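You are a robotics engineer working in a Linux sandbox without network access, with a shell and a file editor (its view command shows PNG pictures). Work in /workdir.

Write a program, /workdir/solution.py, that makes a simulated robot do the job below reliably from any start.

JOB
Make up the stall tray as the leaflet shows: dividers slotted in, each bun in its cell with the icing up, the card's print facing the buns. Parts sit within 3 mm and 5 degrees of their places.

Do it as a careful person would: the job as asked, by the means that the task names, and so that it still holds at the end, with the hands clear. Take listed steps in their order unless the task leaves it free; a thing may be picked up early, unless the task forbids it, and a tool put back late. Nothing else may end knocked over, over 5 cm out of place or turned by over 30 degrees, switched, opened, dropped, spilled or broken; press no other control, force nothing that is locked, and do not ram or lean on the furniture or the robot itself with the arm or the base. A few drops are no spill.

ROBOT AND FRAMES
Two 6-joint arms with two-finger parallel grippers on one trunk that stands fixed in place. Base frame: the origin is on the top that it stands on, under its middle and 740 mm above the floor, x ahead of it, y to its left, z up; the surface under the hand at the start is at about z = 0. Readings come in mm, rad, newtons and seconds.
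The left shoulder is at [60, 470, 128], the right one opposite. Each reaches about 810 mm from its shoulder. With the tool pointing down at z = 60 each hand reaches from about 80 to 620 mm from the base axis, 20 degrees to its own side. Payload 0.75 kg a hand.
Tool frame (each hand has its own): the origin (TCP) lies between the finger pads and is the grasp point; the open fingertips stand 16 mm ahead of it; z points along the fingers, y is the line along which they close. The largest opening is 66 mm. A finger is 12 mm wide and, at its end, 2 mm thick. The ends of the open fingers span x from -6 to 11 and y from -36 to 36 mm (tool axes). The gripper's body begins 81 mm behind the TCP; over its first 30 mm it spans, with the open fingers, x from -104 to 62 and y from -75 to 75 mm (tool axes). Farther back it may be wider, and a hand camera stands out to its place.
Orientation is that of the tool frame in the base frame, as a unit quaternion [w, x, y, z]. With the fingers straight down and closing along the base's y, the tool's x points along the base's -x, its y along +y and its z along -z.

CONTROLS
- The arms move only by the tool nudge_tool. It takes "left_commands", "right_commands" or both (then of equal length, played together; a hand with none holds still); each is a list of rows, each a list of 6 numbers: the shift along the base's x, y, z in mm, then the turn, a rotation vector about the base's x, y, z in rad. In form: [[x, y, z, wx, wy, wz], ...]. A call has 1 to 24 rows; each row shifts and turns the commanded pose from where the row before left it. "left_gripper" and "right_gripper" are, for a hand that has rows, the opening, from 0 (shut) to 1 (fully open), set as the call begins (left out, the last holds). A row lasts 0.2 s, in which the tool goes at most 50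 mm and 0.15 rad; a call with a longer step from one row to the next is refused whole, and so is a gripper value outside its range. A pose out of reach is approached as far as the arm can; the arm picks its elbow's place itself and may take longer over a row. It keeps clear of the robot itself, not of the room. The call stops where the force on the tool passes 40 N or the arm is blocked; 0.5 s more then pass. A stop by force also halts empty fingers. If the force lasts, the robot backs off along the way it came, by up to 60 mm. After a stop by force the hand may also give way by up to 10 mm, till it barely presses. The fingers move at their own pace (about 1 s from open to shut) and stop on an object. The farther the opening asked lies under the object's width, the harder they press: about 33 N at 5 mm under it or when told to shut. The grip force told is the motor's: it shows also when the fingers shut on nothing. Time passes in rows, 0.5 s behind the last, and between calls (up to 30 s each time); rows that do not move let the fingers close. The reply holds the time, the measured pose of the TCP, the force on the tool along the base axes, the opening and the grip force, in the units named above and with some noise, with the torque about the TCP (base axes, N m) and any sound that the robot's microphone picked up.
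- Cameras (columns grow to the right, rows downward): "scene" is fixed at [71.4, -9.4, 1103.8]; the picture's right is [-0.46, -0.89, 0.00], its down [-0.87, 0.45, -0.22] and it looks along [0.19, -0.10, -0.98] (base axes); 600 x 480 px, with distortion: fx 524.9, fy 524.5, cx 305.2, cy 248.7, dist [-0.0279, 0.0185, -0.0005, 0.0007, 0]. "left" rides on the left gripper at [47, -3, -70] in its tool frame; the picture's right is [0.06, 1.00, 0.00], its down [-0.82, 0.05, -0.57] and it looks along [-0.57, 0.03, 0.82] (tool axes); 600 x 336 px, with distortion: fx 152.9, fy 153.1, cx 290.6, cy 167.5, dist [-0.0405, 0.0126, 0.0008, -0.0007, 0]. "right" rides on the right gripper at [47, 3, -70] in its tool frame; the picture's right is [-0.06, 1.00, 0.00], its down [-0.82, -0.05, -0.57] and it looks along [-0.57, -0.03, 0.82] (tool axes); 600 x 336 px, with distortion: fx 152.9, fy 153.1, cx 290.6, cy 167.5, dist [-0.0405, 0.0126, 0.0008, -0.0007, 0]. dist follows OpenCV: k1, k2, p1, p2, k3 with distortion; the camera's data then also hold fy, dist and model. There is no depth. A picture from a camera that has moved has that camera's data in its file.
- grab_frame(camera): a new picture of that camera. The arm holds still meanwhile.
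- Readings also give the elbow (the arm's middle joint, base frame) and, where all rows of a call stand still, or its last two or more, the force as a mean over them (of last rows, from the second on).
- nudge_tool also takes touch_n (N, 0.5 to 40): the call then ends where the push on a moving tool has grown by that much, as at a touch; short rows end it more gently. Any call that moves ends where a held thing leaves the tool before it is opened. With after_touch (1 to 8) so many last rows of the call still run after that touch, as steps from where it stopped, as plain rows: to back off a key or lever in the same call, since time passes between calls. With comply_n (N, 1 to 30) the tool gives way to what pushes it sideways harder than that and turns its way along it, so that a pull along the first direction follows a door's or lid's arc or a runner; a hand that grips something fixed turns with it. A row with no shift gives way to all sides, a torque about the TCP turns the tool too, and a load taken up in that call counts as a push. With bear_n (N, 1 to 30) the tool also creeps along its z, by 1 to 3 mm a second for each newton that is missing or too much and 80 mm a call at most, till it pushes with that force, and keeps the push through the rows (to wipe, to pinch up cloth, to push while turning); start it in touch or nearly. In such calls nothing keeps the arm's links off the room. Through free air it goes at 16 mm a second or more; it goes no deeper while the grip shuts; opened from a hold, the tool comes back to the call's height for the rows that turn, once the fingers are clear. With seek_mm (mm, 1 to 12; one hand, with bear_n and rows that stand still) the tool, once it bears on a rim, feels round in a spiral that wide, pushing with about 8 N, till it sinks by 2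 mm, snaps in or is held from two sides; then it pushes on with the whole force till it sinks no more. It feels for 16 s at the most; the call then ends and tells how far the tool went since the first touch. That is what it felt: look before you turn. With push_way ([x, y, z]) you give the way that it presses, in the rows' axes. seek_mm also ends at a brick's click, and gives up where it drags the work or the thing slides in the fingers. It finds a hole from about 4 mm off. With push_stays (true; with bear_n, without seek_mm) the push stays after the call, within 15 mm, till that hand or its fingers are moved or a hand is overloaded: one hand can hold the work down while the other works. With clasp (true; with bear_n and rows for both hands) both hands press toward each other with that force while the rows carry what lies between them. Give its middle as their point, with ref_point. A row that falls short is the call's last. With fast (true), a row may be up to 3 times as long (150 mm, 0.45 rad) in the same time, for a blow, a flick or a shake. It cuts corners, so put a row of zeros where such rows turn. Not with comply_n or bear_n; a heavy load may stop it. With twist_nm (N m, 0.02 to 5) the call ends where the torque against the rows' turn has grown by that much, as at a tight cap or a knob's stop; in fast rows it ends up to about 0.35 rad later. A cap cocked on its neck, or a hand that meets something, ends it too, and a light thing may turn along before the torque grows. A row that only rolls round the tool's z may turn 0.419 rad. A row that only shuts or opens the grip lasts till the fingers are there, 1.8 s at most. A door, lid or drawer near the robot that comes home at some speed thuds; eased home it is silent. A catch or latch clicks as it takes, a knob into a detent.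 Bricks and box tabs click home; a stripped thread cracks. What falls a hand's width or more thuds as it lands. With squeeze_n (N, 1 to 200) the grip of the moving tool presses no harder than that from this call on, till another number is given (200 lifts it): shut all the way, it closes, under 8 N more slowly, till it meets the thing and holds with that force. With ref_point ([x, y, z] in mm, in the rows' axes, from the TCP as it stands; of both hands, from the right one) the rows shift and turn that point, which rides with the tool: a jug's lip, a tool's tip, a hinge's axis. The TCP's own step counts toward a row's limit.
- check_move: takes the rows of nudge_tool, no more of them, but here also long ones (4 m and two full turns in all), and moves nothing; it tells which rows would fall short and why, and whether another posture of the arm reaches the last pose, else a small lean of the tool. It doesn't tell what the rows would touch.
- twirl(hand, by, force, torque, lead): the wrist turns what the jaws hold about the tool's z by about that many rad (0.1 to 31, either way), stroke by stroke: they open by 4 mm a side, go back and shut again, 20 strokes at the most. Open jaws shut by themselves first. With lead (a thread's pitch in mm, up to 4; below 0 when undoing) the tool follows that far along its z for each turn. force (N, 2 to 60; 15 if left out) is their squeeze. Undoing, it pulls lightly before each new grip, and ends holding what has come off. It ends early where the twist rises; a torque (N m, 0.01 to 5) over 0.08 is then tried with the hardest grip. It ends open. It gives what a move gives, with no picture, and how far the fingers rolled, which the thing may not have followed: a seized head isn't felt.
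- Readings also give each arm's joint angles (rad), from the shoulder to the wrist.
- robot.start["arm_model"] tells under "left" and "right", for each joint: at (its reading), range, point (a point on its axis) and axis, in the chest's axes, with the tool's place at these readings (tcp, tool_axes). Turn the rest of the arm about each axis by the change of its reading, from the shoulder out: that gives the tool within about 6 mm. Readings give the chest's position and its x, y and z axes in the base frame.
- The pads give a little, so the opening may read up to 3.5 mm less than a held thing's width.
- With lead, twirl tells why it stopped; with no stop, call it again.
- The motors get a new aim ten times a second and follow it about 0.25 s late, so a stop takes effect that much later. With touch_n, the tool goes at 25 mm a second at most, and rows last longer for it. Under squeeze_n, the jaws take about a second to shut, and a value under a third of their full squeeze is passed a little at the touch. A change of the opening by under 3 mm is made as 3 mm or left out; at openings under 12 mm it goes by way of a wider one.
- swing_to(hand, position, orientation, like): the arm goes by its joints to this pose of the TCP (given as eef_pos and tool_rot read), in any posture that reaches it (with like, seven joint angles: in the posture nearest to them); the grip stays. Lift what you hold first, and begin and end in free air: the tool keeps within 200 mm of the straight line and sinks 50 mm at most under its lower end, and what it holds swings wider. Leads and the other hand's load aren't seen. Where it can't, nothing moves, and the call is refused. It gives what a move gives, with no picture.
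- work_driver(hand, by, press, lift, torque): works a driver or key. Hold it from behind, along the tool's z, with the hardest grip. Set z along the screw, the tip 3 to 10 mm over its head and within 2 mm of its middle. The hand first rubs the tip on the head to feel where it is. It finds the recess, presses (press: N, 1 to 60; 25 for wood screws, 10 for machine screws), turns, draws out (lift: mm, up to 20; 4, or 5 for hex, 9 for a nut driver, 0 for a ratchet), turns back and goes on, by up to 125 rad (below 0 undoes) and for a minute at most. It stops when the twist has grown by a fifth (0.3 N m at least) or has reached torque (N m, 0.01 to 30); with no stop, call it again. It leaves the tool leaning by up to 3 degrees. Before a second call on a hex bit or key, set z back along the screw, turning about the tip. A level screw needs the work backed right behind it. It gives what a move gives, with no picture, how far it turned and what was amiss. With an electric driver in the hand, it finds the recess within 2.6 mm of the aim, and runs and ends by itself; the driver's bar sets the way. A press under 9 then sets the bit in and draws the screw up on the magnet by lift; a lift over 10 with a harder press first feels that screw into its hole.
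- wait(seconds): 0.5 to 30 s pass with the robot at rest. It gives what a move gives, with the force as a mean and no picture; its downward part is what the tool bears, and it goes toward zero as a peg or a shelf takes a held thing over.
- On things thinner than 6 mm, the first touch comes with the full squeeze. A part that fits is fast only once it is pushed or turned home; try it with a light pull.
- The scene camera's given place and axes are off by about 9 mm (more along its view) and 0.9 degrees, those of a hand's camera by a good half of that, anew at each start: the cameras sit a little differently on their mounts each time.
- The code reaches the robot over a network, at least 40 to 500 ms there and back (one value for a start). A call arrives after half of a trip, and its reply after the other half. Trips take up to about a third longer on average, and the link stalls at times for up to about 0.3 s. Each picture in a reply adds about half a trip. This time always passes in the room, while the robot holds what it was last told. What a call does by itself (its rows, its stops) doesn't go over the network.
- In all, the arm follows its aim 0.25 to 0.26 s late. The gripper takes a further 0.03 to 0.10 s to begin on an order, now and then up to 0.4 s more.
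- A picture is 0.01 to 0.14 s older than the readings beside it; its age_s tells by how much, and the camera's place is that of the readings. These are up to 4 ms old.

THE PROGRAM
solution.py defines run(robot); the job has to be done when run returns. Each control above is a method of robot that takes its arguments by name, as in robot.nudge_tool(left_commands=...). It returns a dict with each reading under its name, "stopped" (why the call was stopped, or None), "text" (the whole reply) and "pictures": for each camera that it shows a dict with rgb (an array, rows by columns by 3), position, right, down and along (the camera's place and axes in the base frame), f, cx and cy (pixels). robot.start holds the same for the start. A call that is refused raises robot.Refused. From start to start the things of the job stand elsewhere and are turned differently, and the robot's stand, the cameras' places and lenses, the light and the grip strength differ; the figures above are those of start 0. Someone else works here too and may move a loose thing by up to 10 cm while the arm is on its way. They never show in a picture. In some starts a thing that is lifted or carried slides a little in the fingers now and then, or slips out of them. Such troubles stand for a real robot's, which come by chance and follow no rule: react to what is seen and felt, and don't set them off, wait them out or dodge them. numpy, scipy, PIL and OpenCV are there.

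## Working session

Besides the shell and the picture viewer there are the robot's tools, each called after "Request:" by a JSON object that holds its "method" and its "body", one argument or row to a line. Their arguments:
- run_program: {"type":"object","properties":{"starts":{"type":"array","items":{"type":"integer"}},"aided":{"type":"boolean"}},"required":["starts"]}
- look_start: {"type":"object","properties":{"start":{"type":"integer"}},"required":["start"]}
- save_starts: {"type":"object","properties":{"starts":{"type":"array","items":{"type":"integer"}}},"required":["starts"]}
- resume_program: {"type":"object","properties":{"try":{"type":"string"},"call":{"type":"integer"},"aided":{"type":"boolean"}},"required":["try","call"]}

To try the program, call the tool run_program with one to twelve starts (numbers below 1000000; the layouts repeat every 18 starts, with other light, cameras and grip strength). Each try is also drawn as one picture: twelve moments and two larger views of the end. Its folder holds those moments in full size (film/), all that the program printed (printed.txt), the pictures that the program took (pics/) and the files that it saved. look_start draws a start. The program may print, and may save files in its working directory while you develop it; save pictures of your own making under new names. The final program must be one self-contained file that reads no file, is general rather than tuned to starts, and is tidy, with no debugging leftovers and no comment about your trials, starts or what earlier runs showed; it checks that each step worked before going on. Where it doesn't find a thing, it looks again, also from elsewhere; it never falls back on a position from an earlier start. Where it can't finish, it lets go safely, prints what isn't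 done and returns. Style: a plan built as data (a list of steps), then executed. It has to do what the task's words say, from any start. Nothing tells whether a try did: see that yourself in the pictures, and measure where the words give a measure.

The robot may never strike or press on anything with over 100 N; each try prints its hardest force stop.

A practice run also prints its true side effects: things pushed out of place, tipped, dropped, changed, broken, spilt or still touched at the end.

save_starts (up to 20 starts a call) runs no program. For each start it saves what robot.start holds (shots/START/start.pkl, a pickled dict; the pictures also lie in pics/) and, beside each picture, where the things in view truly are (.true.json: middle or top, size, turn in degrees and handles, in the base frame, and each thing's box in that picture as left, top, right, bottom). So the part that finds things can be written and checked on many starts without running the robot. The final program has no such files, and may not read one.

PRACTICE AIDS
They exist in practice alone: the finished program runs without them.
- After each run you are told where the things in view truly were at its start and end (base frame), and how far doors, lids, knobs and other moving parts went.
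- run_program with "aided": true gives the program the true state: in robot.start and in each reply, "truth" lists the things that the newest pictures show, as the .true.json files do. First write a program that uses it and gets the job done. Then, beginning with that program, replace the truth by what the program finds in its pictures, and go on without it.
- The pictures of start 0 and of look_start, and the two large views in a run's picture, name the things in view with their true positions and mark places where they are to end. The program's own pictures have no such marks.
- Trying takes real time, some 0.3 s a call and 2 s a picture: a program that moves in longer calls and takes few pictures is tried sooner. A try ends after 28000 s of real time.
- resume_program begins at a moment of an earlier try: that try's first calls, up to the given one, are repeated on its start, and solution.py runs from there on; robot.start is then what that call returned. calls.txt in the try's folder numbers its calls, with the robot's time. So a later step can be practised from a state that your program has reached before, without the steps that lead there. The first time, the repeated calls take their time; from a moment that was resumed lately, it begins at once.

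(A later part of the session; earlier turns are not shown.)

View /workdir/v/a.png

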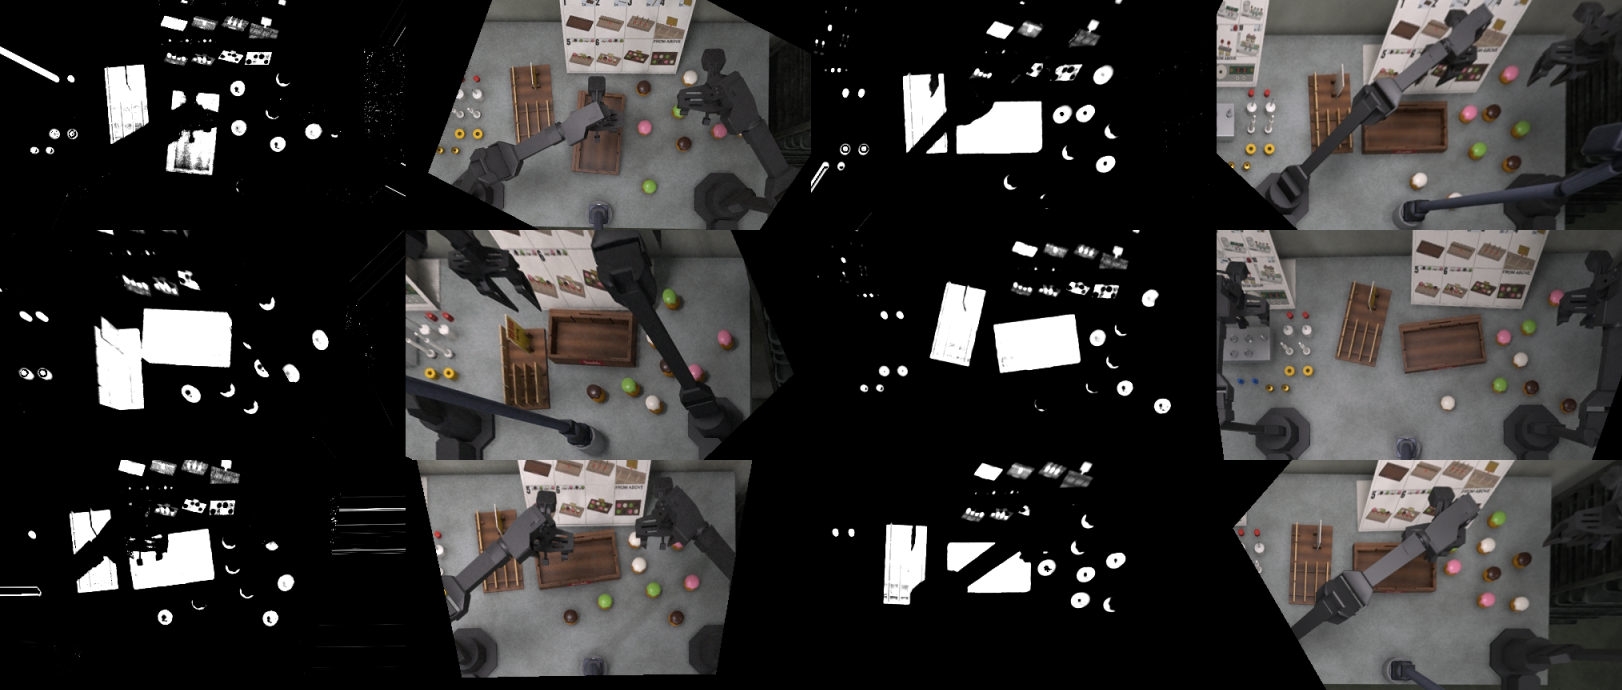

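```bash
cd /workdir && ls -la . src runs && cat src/a_geom.py
```

```text
.:
total 244
drwxr-xr-x  9 agent agent   4096 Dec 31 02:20 .
drwxr-xr-x 22 root  root    4096 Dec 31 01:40 ..
drwxr-xr-x  2 agent agent   4096 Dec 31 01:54 __pycache__
-rw-r--r--  1 agent agent   1316 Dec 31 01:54 exp.py
-rw-r--r--  1 agent agent   1405 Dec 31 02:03 fing0.pkl
-rw-r--r--  1 agent agent   2290 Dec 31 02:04 fing1.pkl
-rw-r--r--  1 agent agent   2290 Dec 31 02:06 fing2.pkl
-rw-r--r--  1 agent agent   2290 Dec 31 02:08 fing3.pkl
-rw-r--r--  1 agent agent 119898 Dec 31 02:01 fit005.pkl
-rw-r--r--  1 agent agent   1310 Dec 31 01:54 kin.py
-rw-r--r--  1 agent agent    667 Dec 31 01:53 mont.py
drwxr-xr-x  2 agent agent   4096 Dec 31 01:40 pics
drwxr-xr-x  9 agent agent   4096 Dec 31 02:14 runs
drwxr-xr-x 20 agent agent   4096 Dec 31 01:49 shots
-rw-r--r--  1 agent agent   1894 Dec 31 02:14 solution.py
drwxr-xr-x  2 agent agent   4096 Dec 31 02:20 src
drwxr-xr-x  3 agent agent   4096 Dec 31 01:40 start0
-rw-r--r--  1 agent agent    757 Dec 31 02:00 t1.py
-rw-r--r--  1 agent agent   1278 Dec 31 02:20 t10.py
-rw-r--r--  1 agent agent   2205 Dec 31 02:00 t2.py
-rw-r--r--  1 agent agent   1878 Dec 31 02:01 t3.py
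-rw-r--r--  1 agent agent    668 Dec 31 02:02 t4.py
-rw-r--r--  1 agent agent   1477 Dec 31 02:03 t5.py
-rw-r--r--  1 agent agent   3714 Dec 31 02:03 t6.py
-rw-r--r--  1 agent agent   4243 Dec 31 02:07 t7.py
-rw-r--r--  1 agent agent   2303 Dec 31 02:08 t8.py
-rw-r--r--  1 agent agent   1767 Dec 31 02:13 t9.py
drwxr-xr-x  2 agent agent   4096 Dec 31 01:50 v
-rw-r--r--  1 agent agent   4801 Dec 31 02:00 vis0.py

runs:
total 36
drwxr-xr-x 9 agent agent 4096 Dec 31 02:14 .
drwxr-xr-x 9 agent agent 4096 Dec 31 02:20 ..
drwxr-xr-x 3 agent agent 4096 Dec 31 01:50 002_start5
drwxr-xr-x 4 agent agent 4096 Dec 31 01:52 003_start9
drwxr-xr-x 4 agent agent 4096 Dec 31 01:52 004_start9
drwxr-xr-x 4 agent agent 4096 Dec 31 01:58 005_start9
drwxr-xr-x 4 agent agent 4096 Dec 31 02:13 006_start9
drwxr-xr-x 4 agent agent 4096 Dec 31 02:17 007_start4
drwxr-xr-x 4 agent agent 4096 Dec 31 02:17 007_start7

src:
total 28
drwxr-xr-x 2 agent agent 4096 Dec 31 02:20 .
drwxr-xr-x 9 agent agent 4096 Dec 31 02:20 ..
-rw-r--r-- 1 agent agent 2561 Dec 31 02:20 a_geom.py
-rw-r--r-- 1 agent agent 7964 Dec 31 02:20 b_shapes.py
-rw-r--r-- 1 agent agent 8020 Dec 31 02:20 c_vision.py
import cv2
import numpy as np
from scipy import ndimage, optimize

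# ---------------------------------------------------------------- geometry (mm, rad)

EX, EY, EZ = np.eye(3)
DEG = np.pi / 180


def rot(w):
    return cv2.Rodrigues(np.asarray(w, float))[0]


def rotvec(R):
    s = np.array([R[2, 1] - R[1, 2], R[0, 2] - R[2, 0], R[1, 0] - R[0, 1]]) / 2
    c, n = (np.trace(R) - 1) / 2, np.linalg.norm(s)
    if c < -0.99:
        return cv2.Rodrigues(np.ascontiguousarray(R))[0].ravel()
    return s * (np.arctan2(n, c) / n if n > 1e-12 else 1.0)


def pose(p=(0, 0, 0), R=np.eye(3)):
    T = np.eye(4)
    T[:3, :3], T[:3, 3] = R, p
    return T


def flat(x, y, z=0.0, yaw=0.0):
    return pose((x, y, z), rot(EZ * yaw))


def twist(v):
    return pose(v[:3], rot(v[3:]))


def untwist(T):
    return np.r_[T[:3, 3], rotvec(T[:3, :3])]


def inv(T):
    return pose(-T[:3, :3].T @ T[:3, 3], T[:3, :3].T)


def apply(T, P):
    return np.asarray(P, float) @ T[:3, :3].T + T[:3, 3]


def gap(A, B):
    """Shift and turn, in the outer frame's axes, that take pose B to pose A."""
    return np.r_[A[:3, 3] - B[:3, 3], rotvec(A[:3, :3] @ B[:3, :3].T)]


def moved(T, v):
    """Pose T shifted by v[:3] and turned about its own origin by v[3:], in the outer frame's axes."""
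    return pose(T[:3, 3] + v[:3], rot(v[3:]) @ T[:3, :3] if len(v) > 3 else T[:3, :3])


def yaw_of(T):
    return np.arctan2(T[1, 0], T[0, 0])


def wrap(a):
    return (a + np.pi) % (2 * np.pi) - np.pi


def unit(v):
    return v / np.maximum(np.linalg.norm(v, axis=-1, keepdims=True), 1e-9)


def quat_to_rot(q):
    q = unit(np.asarray(q, float))
    return rot(unit(q[1:]) * 2 * np.arctan2(np.linalg.norm(q[1:]), q[0]))


def adjoint(T):
    """Carries a small shift and turn from the frame that T places to the outer frame."""
    R = T[:3, :3]
    return np.block([[R, np.cross(T[:3, 3], R.T).T], [np.zeros((3, 3)), R]])


def spread(*sigmas):
    return np.diag(np.square(sigmas))


def box_distance(P, lo, hi):
    """Signed distance of points from axis-parallel boxes."""
    d = np.maximum(lo - P, P - hi)
    return np.linalg.norm(np.maximum(d, 0), axis=-1) + np.minimum(d.max(-1), 0)


def box_points(box, pitch):
    """Points on the faces of a box (x0, x1, y0, y1, z0, z1)."""
    box = np.reshape(box, (3, 2))
    ticks = [np.linspace(a, b, int(np.ceil((b - a) / pitch)) + 1) for a, b in box]
    P = np.stack(np.meshgrid(*ticks), -1).reshape(-1, 3)
    return P[((P == box[:, 0]) | (P == box[:, 1])).any(1)]


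class Trouble(Exception):
    """A step did not work."""
```

```bash
cd /workdir && cat src/b_shapes.py && cat src/c_vision.py
```

```text
# ---------------------------------------------------------------- shapes

TABLE_COLOUR = np.array([120.0, 125.0, 118.0])


def cast_rays(bodies, origin, ways):
    """How far each ray runs till it meets one of the placed bodies, and the colour there."""
    nearest, colour = np.full(len(ways), np.inf), np.tile(TABLE_COLOUR, (len(ways), 1))
    for body, T in bodies:
        t, c = body.cast(apply(inv(T), origin), ways @ T[:3, :3])
        nearer = t < nearest
        nearest[nearer], colour[nearer] = t[nearer], c[nearer]
    return nearest, colour


class Shape:
    """A body with edges: points on them, their directions, and the edge that each point is on."""

    def set_edges(self, edges):
        length = np.linalg.norm(edges[:, 1] - edges[:, 0], axis=1)
        count = np.maximum(np.round(length), 2).astype(int)
        self.edges, self.edge_of = edges, np.repeat(np.arange(len(count)), count)
        share = np.concatenate([(np.arange(n) + 0.5) / n for n in count])
        a, b = edges[self.edge_of, 0], edges[self.edge_of, 1]
        self.points, self.ways = a + share[:, None] * (b - a), unit(b - a)
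        self.to_end = np.minimum(share, 1 - share) * length[self.edge_of]

    def outline(self, view, T, others):
        """Visible edge points, the normals in the picture, the step in log colour across them, edge numbers."""
        P = apply(T, self.points)
        uv = view.project(P)
        run = (view.project(P + 0.1 * self.ways @ T[:3, :3].T) - uv) * 10
        scale = np.linalg.norm(run, axis=1)
        seen = view.shows(P) & (self.to_end * scale > 1.2)
        seen &= np.diff(np.floor(np.cumsum(scale * seen) / 3), prepend=-1) > 0
        i, bodies, eye = np.flatnonzero(seen), [(self, T), *others], np.zeros(3)
        i = i[cast_rays(bodies, eye, P[i])[0] > 1 - 0.05 / P[i, 2]]
        normal = unit(run[i]) @ [[0, 1], [-1, 0]]
        aside = np.c_[normal / view.focal, np.zeros(len(i))]
        before, behind = (cast_rays(bodies, eye, P[i] / P[i, 2:] + s * aside)[1] for s in (-1, 1))
        return self.points[i], normal, np.log(behind / before), self.edge_of[i]


class Solid(Shape):
    """Blocks less cuts, each (x0, x1, y0, y1, z0, z1); colours of the faces toward -x, +x, -y, +y, -z, +z."""

    def __init__(self, blocks, cuts, colours):
        self.colours = np.array(colours, float)
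        blocks, cuts = np.reshape(blocks, (-1, 3, 2)), np.reshape(cuts, (-1, 3, 2))
        ticks = [np.unique(np.round(np.r_[blocks[:, k].ravel(), cuts[:, k].ravel()], 6)) for k in range(3)]
        mids = np.stack(np.meshgrid(*[(t[1:] + t[:-1]) / 2 for t in ticks], indexing="ij"), -1)[..., None, :]

        def inside(boxes):
            return ((mids > boxes[:, :, 0]) & (mids < boxes[:, :, 1])).all(-1).any(-1)

        full = inside(blocks) & ~inside(cuts)
        self.boxes = self._merge(full.copy(), ticks)
        self.bounds = np.array([self.boxes[:, 0].min(0), self.boxes[:, 1].max(0)])
        self.set_edges(self._edges(full, ticks))

    @staticmethod
    def _merge(left, ticks):
        boxes = []
        while left.any():
            lo = np.argwhere(left)[0]
            hi = lo + 1
            for k, grow in enumerate(np.eye(3, dtype=int)):
                while hi[k] < left.shape[k] and left[tuple(map(slice, lo, hi + grow))].all():
                    hi[k] += 1
            left[tuple(map(slice, lo, hi))] = False
            boxes.append([[ticks[k][i[k]] for k in range(3)] for i in (lo, hi)])
        return np.array(boxes)

    @staticmethod
    def _edges(full, ticks):
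        edges = []
        for k in range(3):
            a, b = (k + 1) % 3, (k + 2) % 3
            f = np.pad(full, 1).transpose(a, b, k).astype(int)
            code = f[:-1, :-1] + 2 * f[1:, :-1] + 4 * f[:-1, 1:] + 8 * f[1:, 1:]
            code[~np.isin(code, (1, 2, 4, 8, 7, 11, 13, 14))] = 0
            for i, j in np.argwhere(code.any(-1)):
                breaks = np.flatnonzero(np.diff(code[i, j]))
                for s, e in zip(breaks[:-1], breaks[1:]):
                    if code[i, j, e]:
                        ends = np.zeros((2, 3))
                        ends[:, a], ends[:, b], ends[:, k] = ticks[a][i], ticks[b][j], (ticks[k][s], ticks[k][e])
                        edges.append(ends)
        return np.array(edges)

    def cast(self, origin, ways):
        ways = np.where(np.abs(ways) < 1e-9, 1e-9, ways)
        t = (self.boxes[None] - origin) / ways[:, None, None, :]
        near, far = np.minimum(t[:, :, 0], t[:, :, 1]), np.maximum(t[:, :, 0], t[:, :, 1]).min(-1)
        enter = near.max(-1)
        enter[(enter > far) | (enter < 0)] = np.inf
        rays, box = np.arange(len(ways)), enter.argmin(1)
        axis = near[rays, box].argmax(-1)
        return enter[rays, box], self.colours[2 * axis + (ways[rays, axis] < 0)]

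    def distance(self, P):
        return box_distance(P[:, None], self.boxes[:, 0], self.boxes[:, 1]).min(1)


class Group(Shape):
    """Placed solids that move as one."""

    def __init__(self, parts):
        self.parts = parts
        self.set_edges(np.vstack([apply(T, solid.edges) for solid, T in parts]))

    def cast(self, origin, ways):
        return cast_rays(self.parts, origin, ways)


class Fingers(Shape):
    """The gripper's fingers at an opening, in the tool frame, as its own camera sees them."""

    LINES = np.array([[[7.4, -0.2, 16.0], [0.5, -0.2, 16.0]], [[-4.1, 0.3, 10.8], [-27.4, 6.9, -50.9]],
                      [[16.4, 20.7, -28.5], [8.9, 3.2, 10.1]], [[6.4, 4.7, -29.0], [9.1, 6.2, -42.8]],
                      [[12.3, 6.5, -46.0], [17.9, 7.1, -52.2]], [[15.9, 7.5, -55.0], [4.3, 7.5, -55.0]]])
    HULLS = ([[8, 0, 16], [-2, 0, 16], [8, 2, 16], [-2, 2, 16], [17, 5.5, -39], [19, 26, -40], [-30, 7.5, -57]],
             [[x, y, z] for x, z in ((17, -38), (26, -47), (27.5, -53), (23, -59), (-25, -62)) for y in (7.5, 29)],
             [[x, y, z] for x, z in ((19, -58), (20, -80), (-22, -58), (-24, -80)) for y in (8, 30)])

    def __init__(self, opening):
        half = EY * opening / 2
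        self.hulls = [(np.array(hull) + half) * [1, s, 1] for hull in self.HULLS for s in (1, -1)]
        self.set_edges(np.vstack([self.LINES + half, ((self.LINES + half) * [1, -1, 1])[:, ::-1]]))

    def outline(self, view, T, others):
        P = apply(T, self.points)
        i = np.flatnonzero(view.shows(P))
        run = view.project(P[i] + 0.1 * self.ways[i] @ T[:3, :3].T) - view.project(P[i])
        return self.points[i], unit(run) @ [[0, 1], [-1, 0]], np.ones((len(i), 3)), self.edge_of[i]


# ---------------------------------------------------------------- the kit
# Tray frame: origin on the table under the middle of the cells, y toward the wall with the card's slot.
# A plate (divider or card) has its origin at the middle of its lower edge, x along it and z up.

DARK_WOOD = [(65, 40, 24)] * 5 + [(125, 85, 62)]
LIGHT_WOOD = [(105, 75, 35)] * 5 + [(200, 165, 105)]
PRINT, PAPER = (150, 125, 40), (200, 195, 180)
PITCH, FLOOR, RIM = 72.0, 6.0, 28.0

TRAY = Solid([(-153.5, 153.5, -81.3, 97.5, 0, RIM)],
             [(-141.6, 141.6, -69.6, 69.6, FLOOR, RIM), (-146.6, 146.6, -3.2, 3.2, FLOOR, RIM),
              (-41.4, 41.4, 81.35, 85.6, 10, RIM)]
             + [(k * PITCH - 3.2, k * PITCH + 3.2, -74.6, 74.6, FLOOR, RIM) for k in (-1, 0, 1)], DARK_WOOD)
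STAND = Solid([(-150, 150, -78, 78, 0, 6), (-120, -110, -78, 78, 0, 14), (-30, -20, -78, 78, 0, 14),
               (105, 115, 42, 78, 0, 14), (60, 70, -38, -2, 0, 24), (110, 120, -38, -2, 0, 24)], [], DARK_WOOD)
LONG = Solid([(-146, 146, -2.5, 2.5, 0, 22)],
             [(k * PITCH - 3.1, k * PITCH + 3.1, -3, 3, 11, 22) for k in (-1, 0, 1)], LIGHT_WOOD)
SHORT = Solid([(-74, 74, -2.5, 2.5, 0, 22)], [(-3.1, 3.1, -3, 3, 0, 11)], LIGHT_WOOD)
CARD = Solid([(-40, 40, -1.5, 1.5, 0, 70)], [], [PAPER, PAPER, PRINT, (150, 148, 135), PAPER, (235, 232, 220)])
LEAFLET = Solid([(-210, 210, 0, 2, 0, 282)], [], [(215, 212, 195)] * 6)
LEAFLET_LEAN = 20 * DEG


# ---------------------------------------------------------------- fitting shapes to pictures

WIDE = ((14, 6), (8, 3), (4, 1.5), (2.5, 0.7), (2, 0.45))
NEAR = ((6, 2.5), (3, 1.2), (2, 0.6), (2, 0.45))


class View:
    """A picture with its lens, the camera's pose as told, and a mask of what the robot does not hide."""

    def __init__(self, camera, picture):
        self.camera, self.image = camera, picture["rgb"].astype(np.float32)
        self.focal = np.array([picture["f"], picture.get("fy", picture["f"])])
        self.centre = np.array([picture["cx"], picture["cy"]])
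        self.dist = np.array(picture.get("dist", np.zeros(5)), float)
        U, _, V = np.linalg.svd(np.array([picture["right"], picture["down"], picture["along"]]).T)
        self.told = pose(picture["position"], U @ V)
        self.free = np.ones(self.image.shape[:2], np.uint8)

    def project(self, P):
        z = np.maximum(P[..., 2], 1e-3)
        x, y = np.clip(P[..., 0] / z, -2.6, 2.6), np.clip(P[..., 1] / z, -2.6, 2.6)
        k1, k2, p1, p2, k3 = self.dist
        r2 = x * x + y * y
        g = 1 + r2 * (k1 + r2 * (k2 + r2 * k3))
        return np.stack([x * g + 2 * p1 * x * y + p2 * (r2 + 2 * x * x),
                         y * g + 2 * p2 * x * y + p1 * (r2 + 2 * y * y)], -1) * self.focal + self.centre

    def shows(self, P):
        """Whether points, in the camera's frame, lie in the free part of the picture."""
        uv = np.round(self.project(P)).astype(int)
        seen = (P[..., 2] > 15) & (np.hypot(P[..., 0], P[..., 1]) < 1.9 * P[..., 2])
        seen &= ((uv > 2) & (uv < np.array(self.free.shape[::-1]) - 3)).all(-1)
        seen[seen] = self.free[uv[seen][:, 1], uv[seen][:, 0]] > 0
        return seen

    def hide(self, P, margin):
        """Masks out the convex hull of points in the camera's frame."""
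        P = P[P[:, 2] > 3]
        if len(P) > 2:
            hull = cv2.convexHull(np.round(self.project(P)).astype(np.int32))
            cv2.fillConvexPoly(self.free, hull, 0)
            cv2.polylines(self.free, [hull], True, 0, 2 * margin + 1)

    def colours(self, uv):
        uv = uv.astype(np.float32)
        return cv2.remap(self.image, uv[..., 0], uv[..., 1], cv2.INTER_LINEAR, borderMode=cv2.BORDER_REPLICATE)

    def steps(self, uv, normal, wanted, reach):
        """Offsets along the normals, and how strongly the colour steps there in the wanted way (0 to 1)."""
        s = np.arange(-reach - 1.5, reach + 1.6, 0.5)
        line, along = uv[:, None] + s[:, None] * normal[:, None], (normal @ [[0, -1], [1, 0]])[:, None]
        profile = sum(self.colours(line + k * along) for k in (-1, 0, 1)) / 3
        rise, level = profile[:, 4:] - profile[:, :-4], (profile[:, 4:] + profile[:, :-4]) / 2 + 12
        known = np.abs(wanted).max(1) > 0.05
        way = unit(np.where(known[:, None], wanted, 1.0))[:, None]
        raw, relative = (rise * way).sum(-1), (rise / level * way).sum(-1)
        raw[~known], relative[~known] = np.abs(raw[~known]), 0.7 * np.abs(relative[~known])
        a, b, c = raw[:, :-2], raw[:, 1:-1], raw[:, 2:]
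        peak = (b > a) & (b >= c) & (b > 0)
        offset = s[3:-3] + 0.25 * (c - a) / np.maximum(2 * b - a - c, 1e-6) * peak
        return offset, np.clip((relative[:, 1:-1] - 0.08) / 0.4, 0, 1) * peak


class Fit:
    """The pose T of a shape in a camera's frame, drawn from a guess onto the edges in the picture.

    doubt is the covariance of the guess and info what the picture tells, both in the shape's own frame;
    score (0 to 1) is how much of the outline was found."""

    def __init__(self, view, shape, guess, doubt, others=(), stages=WIDE, start=None):
        self.T = guess if start is None else start
        prior = np.linalg.inv(doubt)
        for reach, sigma in stages:
            self.points, normal, wanted, edge = shape.outline(view, self.T, others)
            self.count, self.score, self.info = len(edge), 0.0, np.zeros((6, 6))
            if self.count < 8:
                self.found = np.zeros(self.count)
                return
            origin = view.project(apply(self.T, self.points))
            offset, strength = view.steps(origin, normal, wanted, reach)
            crowd = 1 + np.bincount(edge)[edge] / 15
            for _ in range(6):
                P = apply(self.T, self.points)
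                uv = view.project(P)
                G = np.stack([((view.project(P + 0.01 * e) - uv) * normal).sum(1) for e in self.T[:3, :3].T], 1) * 100
                J = np.c_[G, np.cross(self.points, G)]
                miss = offset - ((uv - origin) * normal).sum(1)[:, None]
                likely = strength * np.exp(-0.5 * (miss / sigma) ** 2)
                total = likely.sum(1)
                self.found = total / (total + 0.15)
                weighted = J.T * (self.found / sigma ** 2 / crowd)
                self.info = weighted @ J
                pull = weighted @ ((likely * miss).sum(1) / (total + 1e-9)) - prior @ untwist(inv(guess) @ self.T)
                self.T = self.T @ twist(np.linalg.solve(self.info + prior, pull))
            plain = np.clip(np.abs(wanted).max(1) / 0.4, 0.15, 1)
            self.score = float(self.found @ plain / plain.sum())


def best_fit(view, shape, guess, doubt, others=(), good=0.72):
    """A fit from the guess and, if that is poor, from starts all over its doubt."""
    loose = 4 * doubt + spread(3, 3, 3, 0.02, 0.02, 0.02)
    best = Fit(view, shape, guess, loose, others, NEAR)
    starts = np.random.default_rng(0).normal(size=(24, 6)) @ np.linalg.cholesky(doubt).T * 1.3
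    for start in [np.zeros(6), *starts]:
        if best.score > good:
            break
        fit = Fit(view, shape, guess, loose, others, WIDE, guess @ twist(start))
        if fit.score > best.score and fit.count > 0.5 * best.count:
            best = fit
    return best


class TopView:
    """A picture laid out on a level plane, with its colours divided by the table's."""

    def __init__(self, view, eye, z, step=3.0):
        self.step, self.corner = step, np.array([-60.0, -820.0])
        x, y = np.meshgrid(*(np.arange(a, b, step) for a, b in zip(self.corner, (800, 700))), indexing="ij")
        P = apply(inv(eye), np.stack([x, y, np.full_like(x, z)], -1))
        self.seen, colour = view.shows(P), view.colours(view.project(P)) + 4
        bench = colour[self.seen & (x > 50) & (x < 560) & (np.abs(y) < 480)]
        grey = bench[(bench.max(1) < 1.35 * bench.min(1)) & (bench.min(1) > 45)]
        self.table = np.median(grey, axis=0) if len(grey) > 50 else TABLE_COLOUR
        self.colour = (colour / self.table).astype(np.float32)

    def rectangles(self, marks, length, width, most=3):
        """Poses of the rectangles that the marks (0 to 1) fill best while they keep off their borders."""
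        evidence = np.where(self.seen, marks - 0.4, 0).astype(np.float32)
        n = int(np.hypot(length, width) / 2 / self.step) + 8
        offsets = np.stack(np.meshgrid(*[np.arange(-n, n + 1) * self.step] * 2, indexing="ij"), -1)
        yaws, maps = np.arange(0, np.pi, 3 * DEG), []
        for yaw in yaws:
            out = (np.abs(offsets @ rot(EZ * yaw)[:2, :2]) - [length / 2, width / 2]).max(-1)
            kernel = np.select([out < -15, out < 0, out < 15], [0.5, 2.0, -2.0], 0).astype(np.float32)
            maps.append(cv2.filter2D(evidence, -1, kernel, borderType=cv2.BORDER_CONSTANT))
        merit, turn, poses = np.max(maps, 0), np.argmax(maps, 0), []
        for _ in range(most):
            i, j = np.unravel_index(merit.argmax(), merit.shape)
            if merit[i, j] * self.step ** 2 < 0.08 * length * width:
                break
            poses.append(flat(*(self.corner + self.step * np.array([i, j])), 0, yaws[turn[i, j]]))
            cv2.circle(merit, (int(j), int(i)), int(0.6 * width / self.step), -1.0, -1)
        return poses

    def wood(self):
        r, g, b = np.log(self.colour).transpose(2, 0, 1)
        return np.clip((r - g - 0.08) / 0.15, 0, 1) * np.clip((r - b - 0.12) / 0.2, 0, 1) * (r < 0.7)
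```

```bash
cd /workdir && cat kin.py exp.py mont.py t10.py solution.py
```

```text
import numpy as np
from scipy.spatial.transform import Rotation as Ro
def quat(q): return Ro.from_quat([q[1],q[2],q[3],q[0]]).as_matrix()
def rot(w): return Ro.from_rotvec(w).as_matrix()
def logr(R): return Ro.from_matrix(R).as_rotvec()
def pose(R,p):
    T=np.eye(4); T[:3,:3]=R; T[:3,3]=p; return T
J6=[0,1,3,4,5,6]
class Kin:
    def __init__(s,st,h):
        m=st['arm_model'][h]; s.h=h
        s.at=np.array(m['at'])[J6]; s.pt=np.array(m['point'])[J6]+[0,0,128.]; s.ax=np.array(m['axis'])[J6]; s.ax/=np.linalg.norm(s.ax,axis=1)[:,None]
        s.rng=np.array(m['range'])[J6]
        s.T0=pose(Ro.from_matrix(np.array(m['tool_axes']).T).as_matrix(),np.array(m['tcp'])+[0,0,128.])
    def fk(s,q,jac=False):
        T=np.eye(4); A=[];P=[]
        for a,p,d in zip(s.ax,s.pt,q-s.at):
            A.append(T[:3,:3]@a); P.append(T[:3,:3]@p+T[:3,3])
            R=rot(a*d); T=T@pose(R,p-R@p)
        T=T@s.T0
        if not jac: return T
        A=np.array(A);P=np.array(P)
        return T,np.vstack([np.cross(A,T[:3,3]-P).T,A.T])
    def ik(s,T,q):
        q=q.copy()
        for i in range(50):
            U,J=s.fk(q,True); e=np.r_[T[:3,3]-U[:3,3],logr(T[:3,:3]@U[:3,:3].T)]
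            d=np.linalg.solve(J,e); q+=d*min(1,0.3/max(abs(d).max(),1e-9))
            if abs(d).max()<1e-7: break
        return q
import numpy as np, pickle
from kin import *
def down(yaw, lean=0.0, side=0.0):
    return Ro.from_euler('z',yaw,degrees=True).as_matrix()@Ro.from_euler('y',-lean,degrees=True).as_matrix()@Ro.from_euler('x',side,degrees=True).as_matrix()@np.diag([-1.,1,-1])
class X:
    def __init__(s,robot):
        s.r=robot; st=s.st=s.last=robot.start; s.LOG=[('start',st)]
        s.cmd={h:pose(quat(st[h+'_tool_rot']),st[h+'_eef_pos']) for h in('left','right')}
        s.K={h:Kin(st,h) for h in s.cmd}
    def q(s,h):
        r=s.last; return s.K[h].ik(pose(quat(r[h+'_tool_rot']),r[h+'_eef_pos']),np.array(r[h+'_joint angles'])[J6])
    def go(s,h,T,still=0,**k):
        T0=s.cmd[h]; d=T[:3,3]-T0[:3,3]; w=logr(T[:3,:3]@T0[:3,:3].T)
        n=int(max(np.ceil(np.linalg.norm(d)/35),np.ceil(np.linalg.norm(w)/0.12),1))
        rows=[list(np.r_[d,w]/n)]*n+[[0]*6]*still
        while rows:
            r=s.r.nudge_tool(**{h+'_commands':rows[:24]},**k); rows=rows[24:]
        s.cmd[h]=T; s.last=r; s.LOG.append(('go',h,T,r))
        if r['stopped']: print(r['stopped'])
        return r
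    def wait(s,t):
        s.last=s.r.wait(seconds=t); s.LOG.append(('wait',s.last))
    def pic(s,c):
        r=s.r.grab_frame(camera=c); s.LOG.append(('pic',c,r,s.last)); return r
    def save(s): pickle.dump(s.LOG,open('log.pkl','wb'))
import cv2,numpy as np,sys
def mont(ims,cols,out='v/a.png',s=1.0,gain=1.0):
    ims=[cv2.imread(i) if isinstance(i,str) else i for i in ims]
    ims=[cv2.resize(i,None,fx=s,fy=s,interpolation=cv2.INTER_CUBIC if s>=1 else cv2.INTER_AREA) for i in ims]
    h=max(i.shape[0] for i in ims); w=max(i.shape[1] for i in ims)
    rows=(len(ims)+cols-1)//cols
    M=np.zeros((rows*h,cols*w,3),np.uint8)
    for k,i in enumerate(ims): M[k//cols*h:k//cols*h+i.shape[0],k%cols*w:k%cols*w+i.shape[1]]=i
    cv2.imwrite(out,np.clip(M*float(gain),0,255).astype(np.uint8))
if __name__=='__main__':
    mont(sys.argv[4:],int(sys.argv[1]),s=float(sys.argv[2]),gain=float(sys.argv[3]))
for f in('a_geom','b_shapes','c_vision'): exec(open(f'/workdir/src/{f}.py').read())
import pickle,json,time
from mont import mont
np.set_printoptions(precision=2,suppress=True,linewidth=170)
FULL=Group([(STAND,flat(0,0)),(LONG,flat(0,60,6)),(CARD,flat(90,-19.5,6))]+[(SHORT,flat(-70,y,6)) for y in(20,-20,-60)])
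ims=[]
for i in range(18):
    s=pickle.load(open(f'shots/{i}/start.pkl','rb')); v=View('scene',s['pictures']['scene']); t=time.time()
    th={t['name']:t for t in json.load(open(f'shots/{i}/pics/000_scene.true.json'))['things']}
    tv=TopView(v,v.told,18); w=tv.wood(); out=[]
    if i in(0,2,8,10,17,16): ims.append(np.hstack([np.clip(tv.colour[...,::-1]*110*tv.seen[...,None],0,255),np.repeat(w[...,None],3,2)*255]).astype(np.uint8)[::-1,::-1])
    for P in tv.rectangles(w,304,170):
        r=[]
        for nm,sh,o in(('tray',TRAY,-8),('stand',FULL,0)):
            for fl in(0,np.pi):
                f=Fit(v,sh,inv(v.told)@P@flat(0,0,0,fl)@flat(0,o),spread(12,12,8,.02,.02,.06),stages=WIDE[1:]); T=v.told@f.T
                r.append('%s %.2f'%(nm[0],f.score)+'(%d)'%(yaw_of(T)/DEG))
        out.append('[%d %d] '%(P[0,3],P[1,3])+' '.join(r))
    print(i,th['wooden stall tray']['centre'][:2],th['wooden stall tray']['yaw'],' | '.join(out))
mont(ims,2,s=.8)
import sys; sys.path.insert(0,'/workdir')
from exp import *
def run(robot):
    np.set_printoptions(precision=2,suppress=True,linewidth=170)
    x=X(robot); h='left'; K=x.K[h]
    def swing(T):
        q=Ro.from_matrix(T[:3,:3]).as_quat()
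        r=robot.swing_to(hand=h,position=list(T[:3,3]),orientation=[q[3],*q[:3]]); x.cmd[h]=T; x.last=r
    def path(qs):
        rows=[]
        for q in qs:
            T=K.fk(q); T0=x.cmd[h]; rows.append(list(np.r_[T[:3,3]-T0[:3,3],logr(T[:3,:3]@T0[:3,:3].T)])); x.cmd[h]=T
        x.last=robot.nudge_tool(**{h+'_commands':rows})
    def err(T):
        q=np.array(x.last[h+'_joint angles'])[J6]; return np.r_[np.array(x.last[h+'_eef_pos'])-T[:3,3],np.degrees(logr(K.fk(q)[:3,:3]@T[:3,:3].T))]
    x.go('right',pose(down(0),[300,-400,280]))
    T0=pose(down(-30),[370,70,110]); swing(T0); q0=K.ik(T0,x.q(h))
    rs=np.random.RandomState(0); A=np.array([6,30,-16,9,12,9])*1e-3
    env=np.array([1,-1,1,-1,.85,-.8,.7,-.6,.5,-.4,.3,0])
    env2=np.array([2,-2,1.8,-1.6,1.45,-1.3,1.15,-1,.9,-.8,.7,-.6,.5,-.4,.3,-.2,0])
    via=np.array([12,-50,-25,20,20,20])*1e-3
    M={'direct':lambda q:[q]*4,
       'gesture':lambda q:[q+via*a for a in(1,1,1,.66,.33,0,0,0)],
       'gesture slow':lambda q:[q+via*a for a in(1,1,1,.8,.6,.4,.3,.2,.1,0,0,0)],
       'dither':lambda q:[q+A*a for a in env],
       'dither slow':lambda q:[q+A*a for a in np.repeat(env,2)],
       'dither big':lambda q:[q+A*a for a in env2],
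       'dither huge':lambda q:[q+2*A*a for a in env2]}
    for name,m in M.items():
        E=[];C=[]
        for i in range(10):
            T=pose(rot([0,0,rs.uniform(-.015,.015)])@T0[:3,:3],T0[:3,3]+rs.uniform(-3,3,3)); path(m(K.ik(T,q0))); E.append(err(T))
            x.wait(1.5); C.append(err(T))
        E=np.array(E)[1:];C=np.array(C)[1:]
        print('%-12s'%name,'mean',C.mean(0),'sd',C.std(0),'creep',np.sqrt(((C-E)**2).mean(0))[:3])
```

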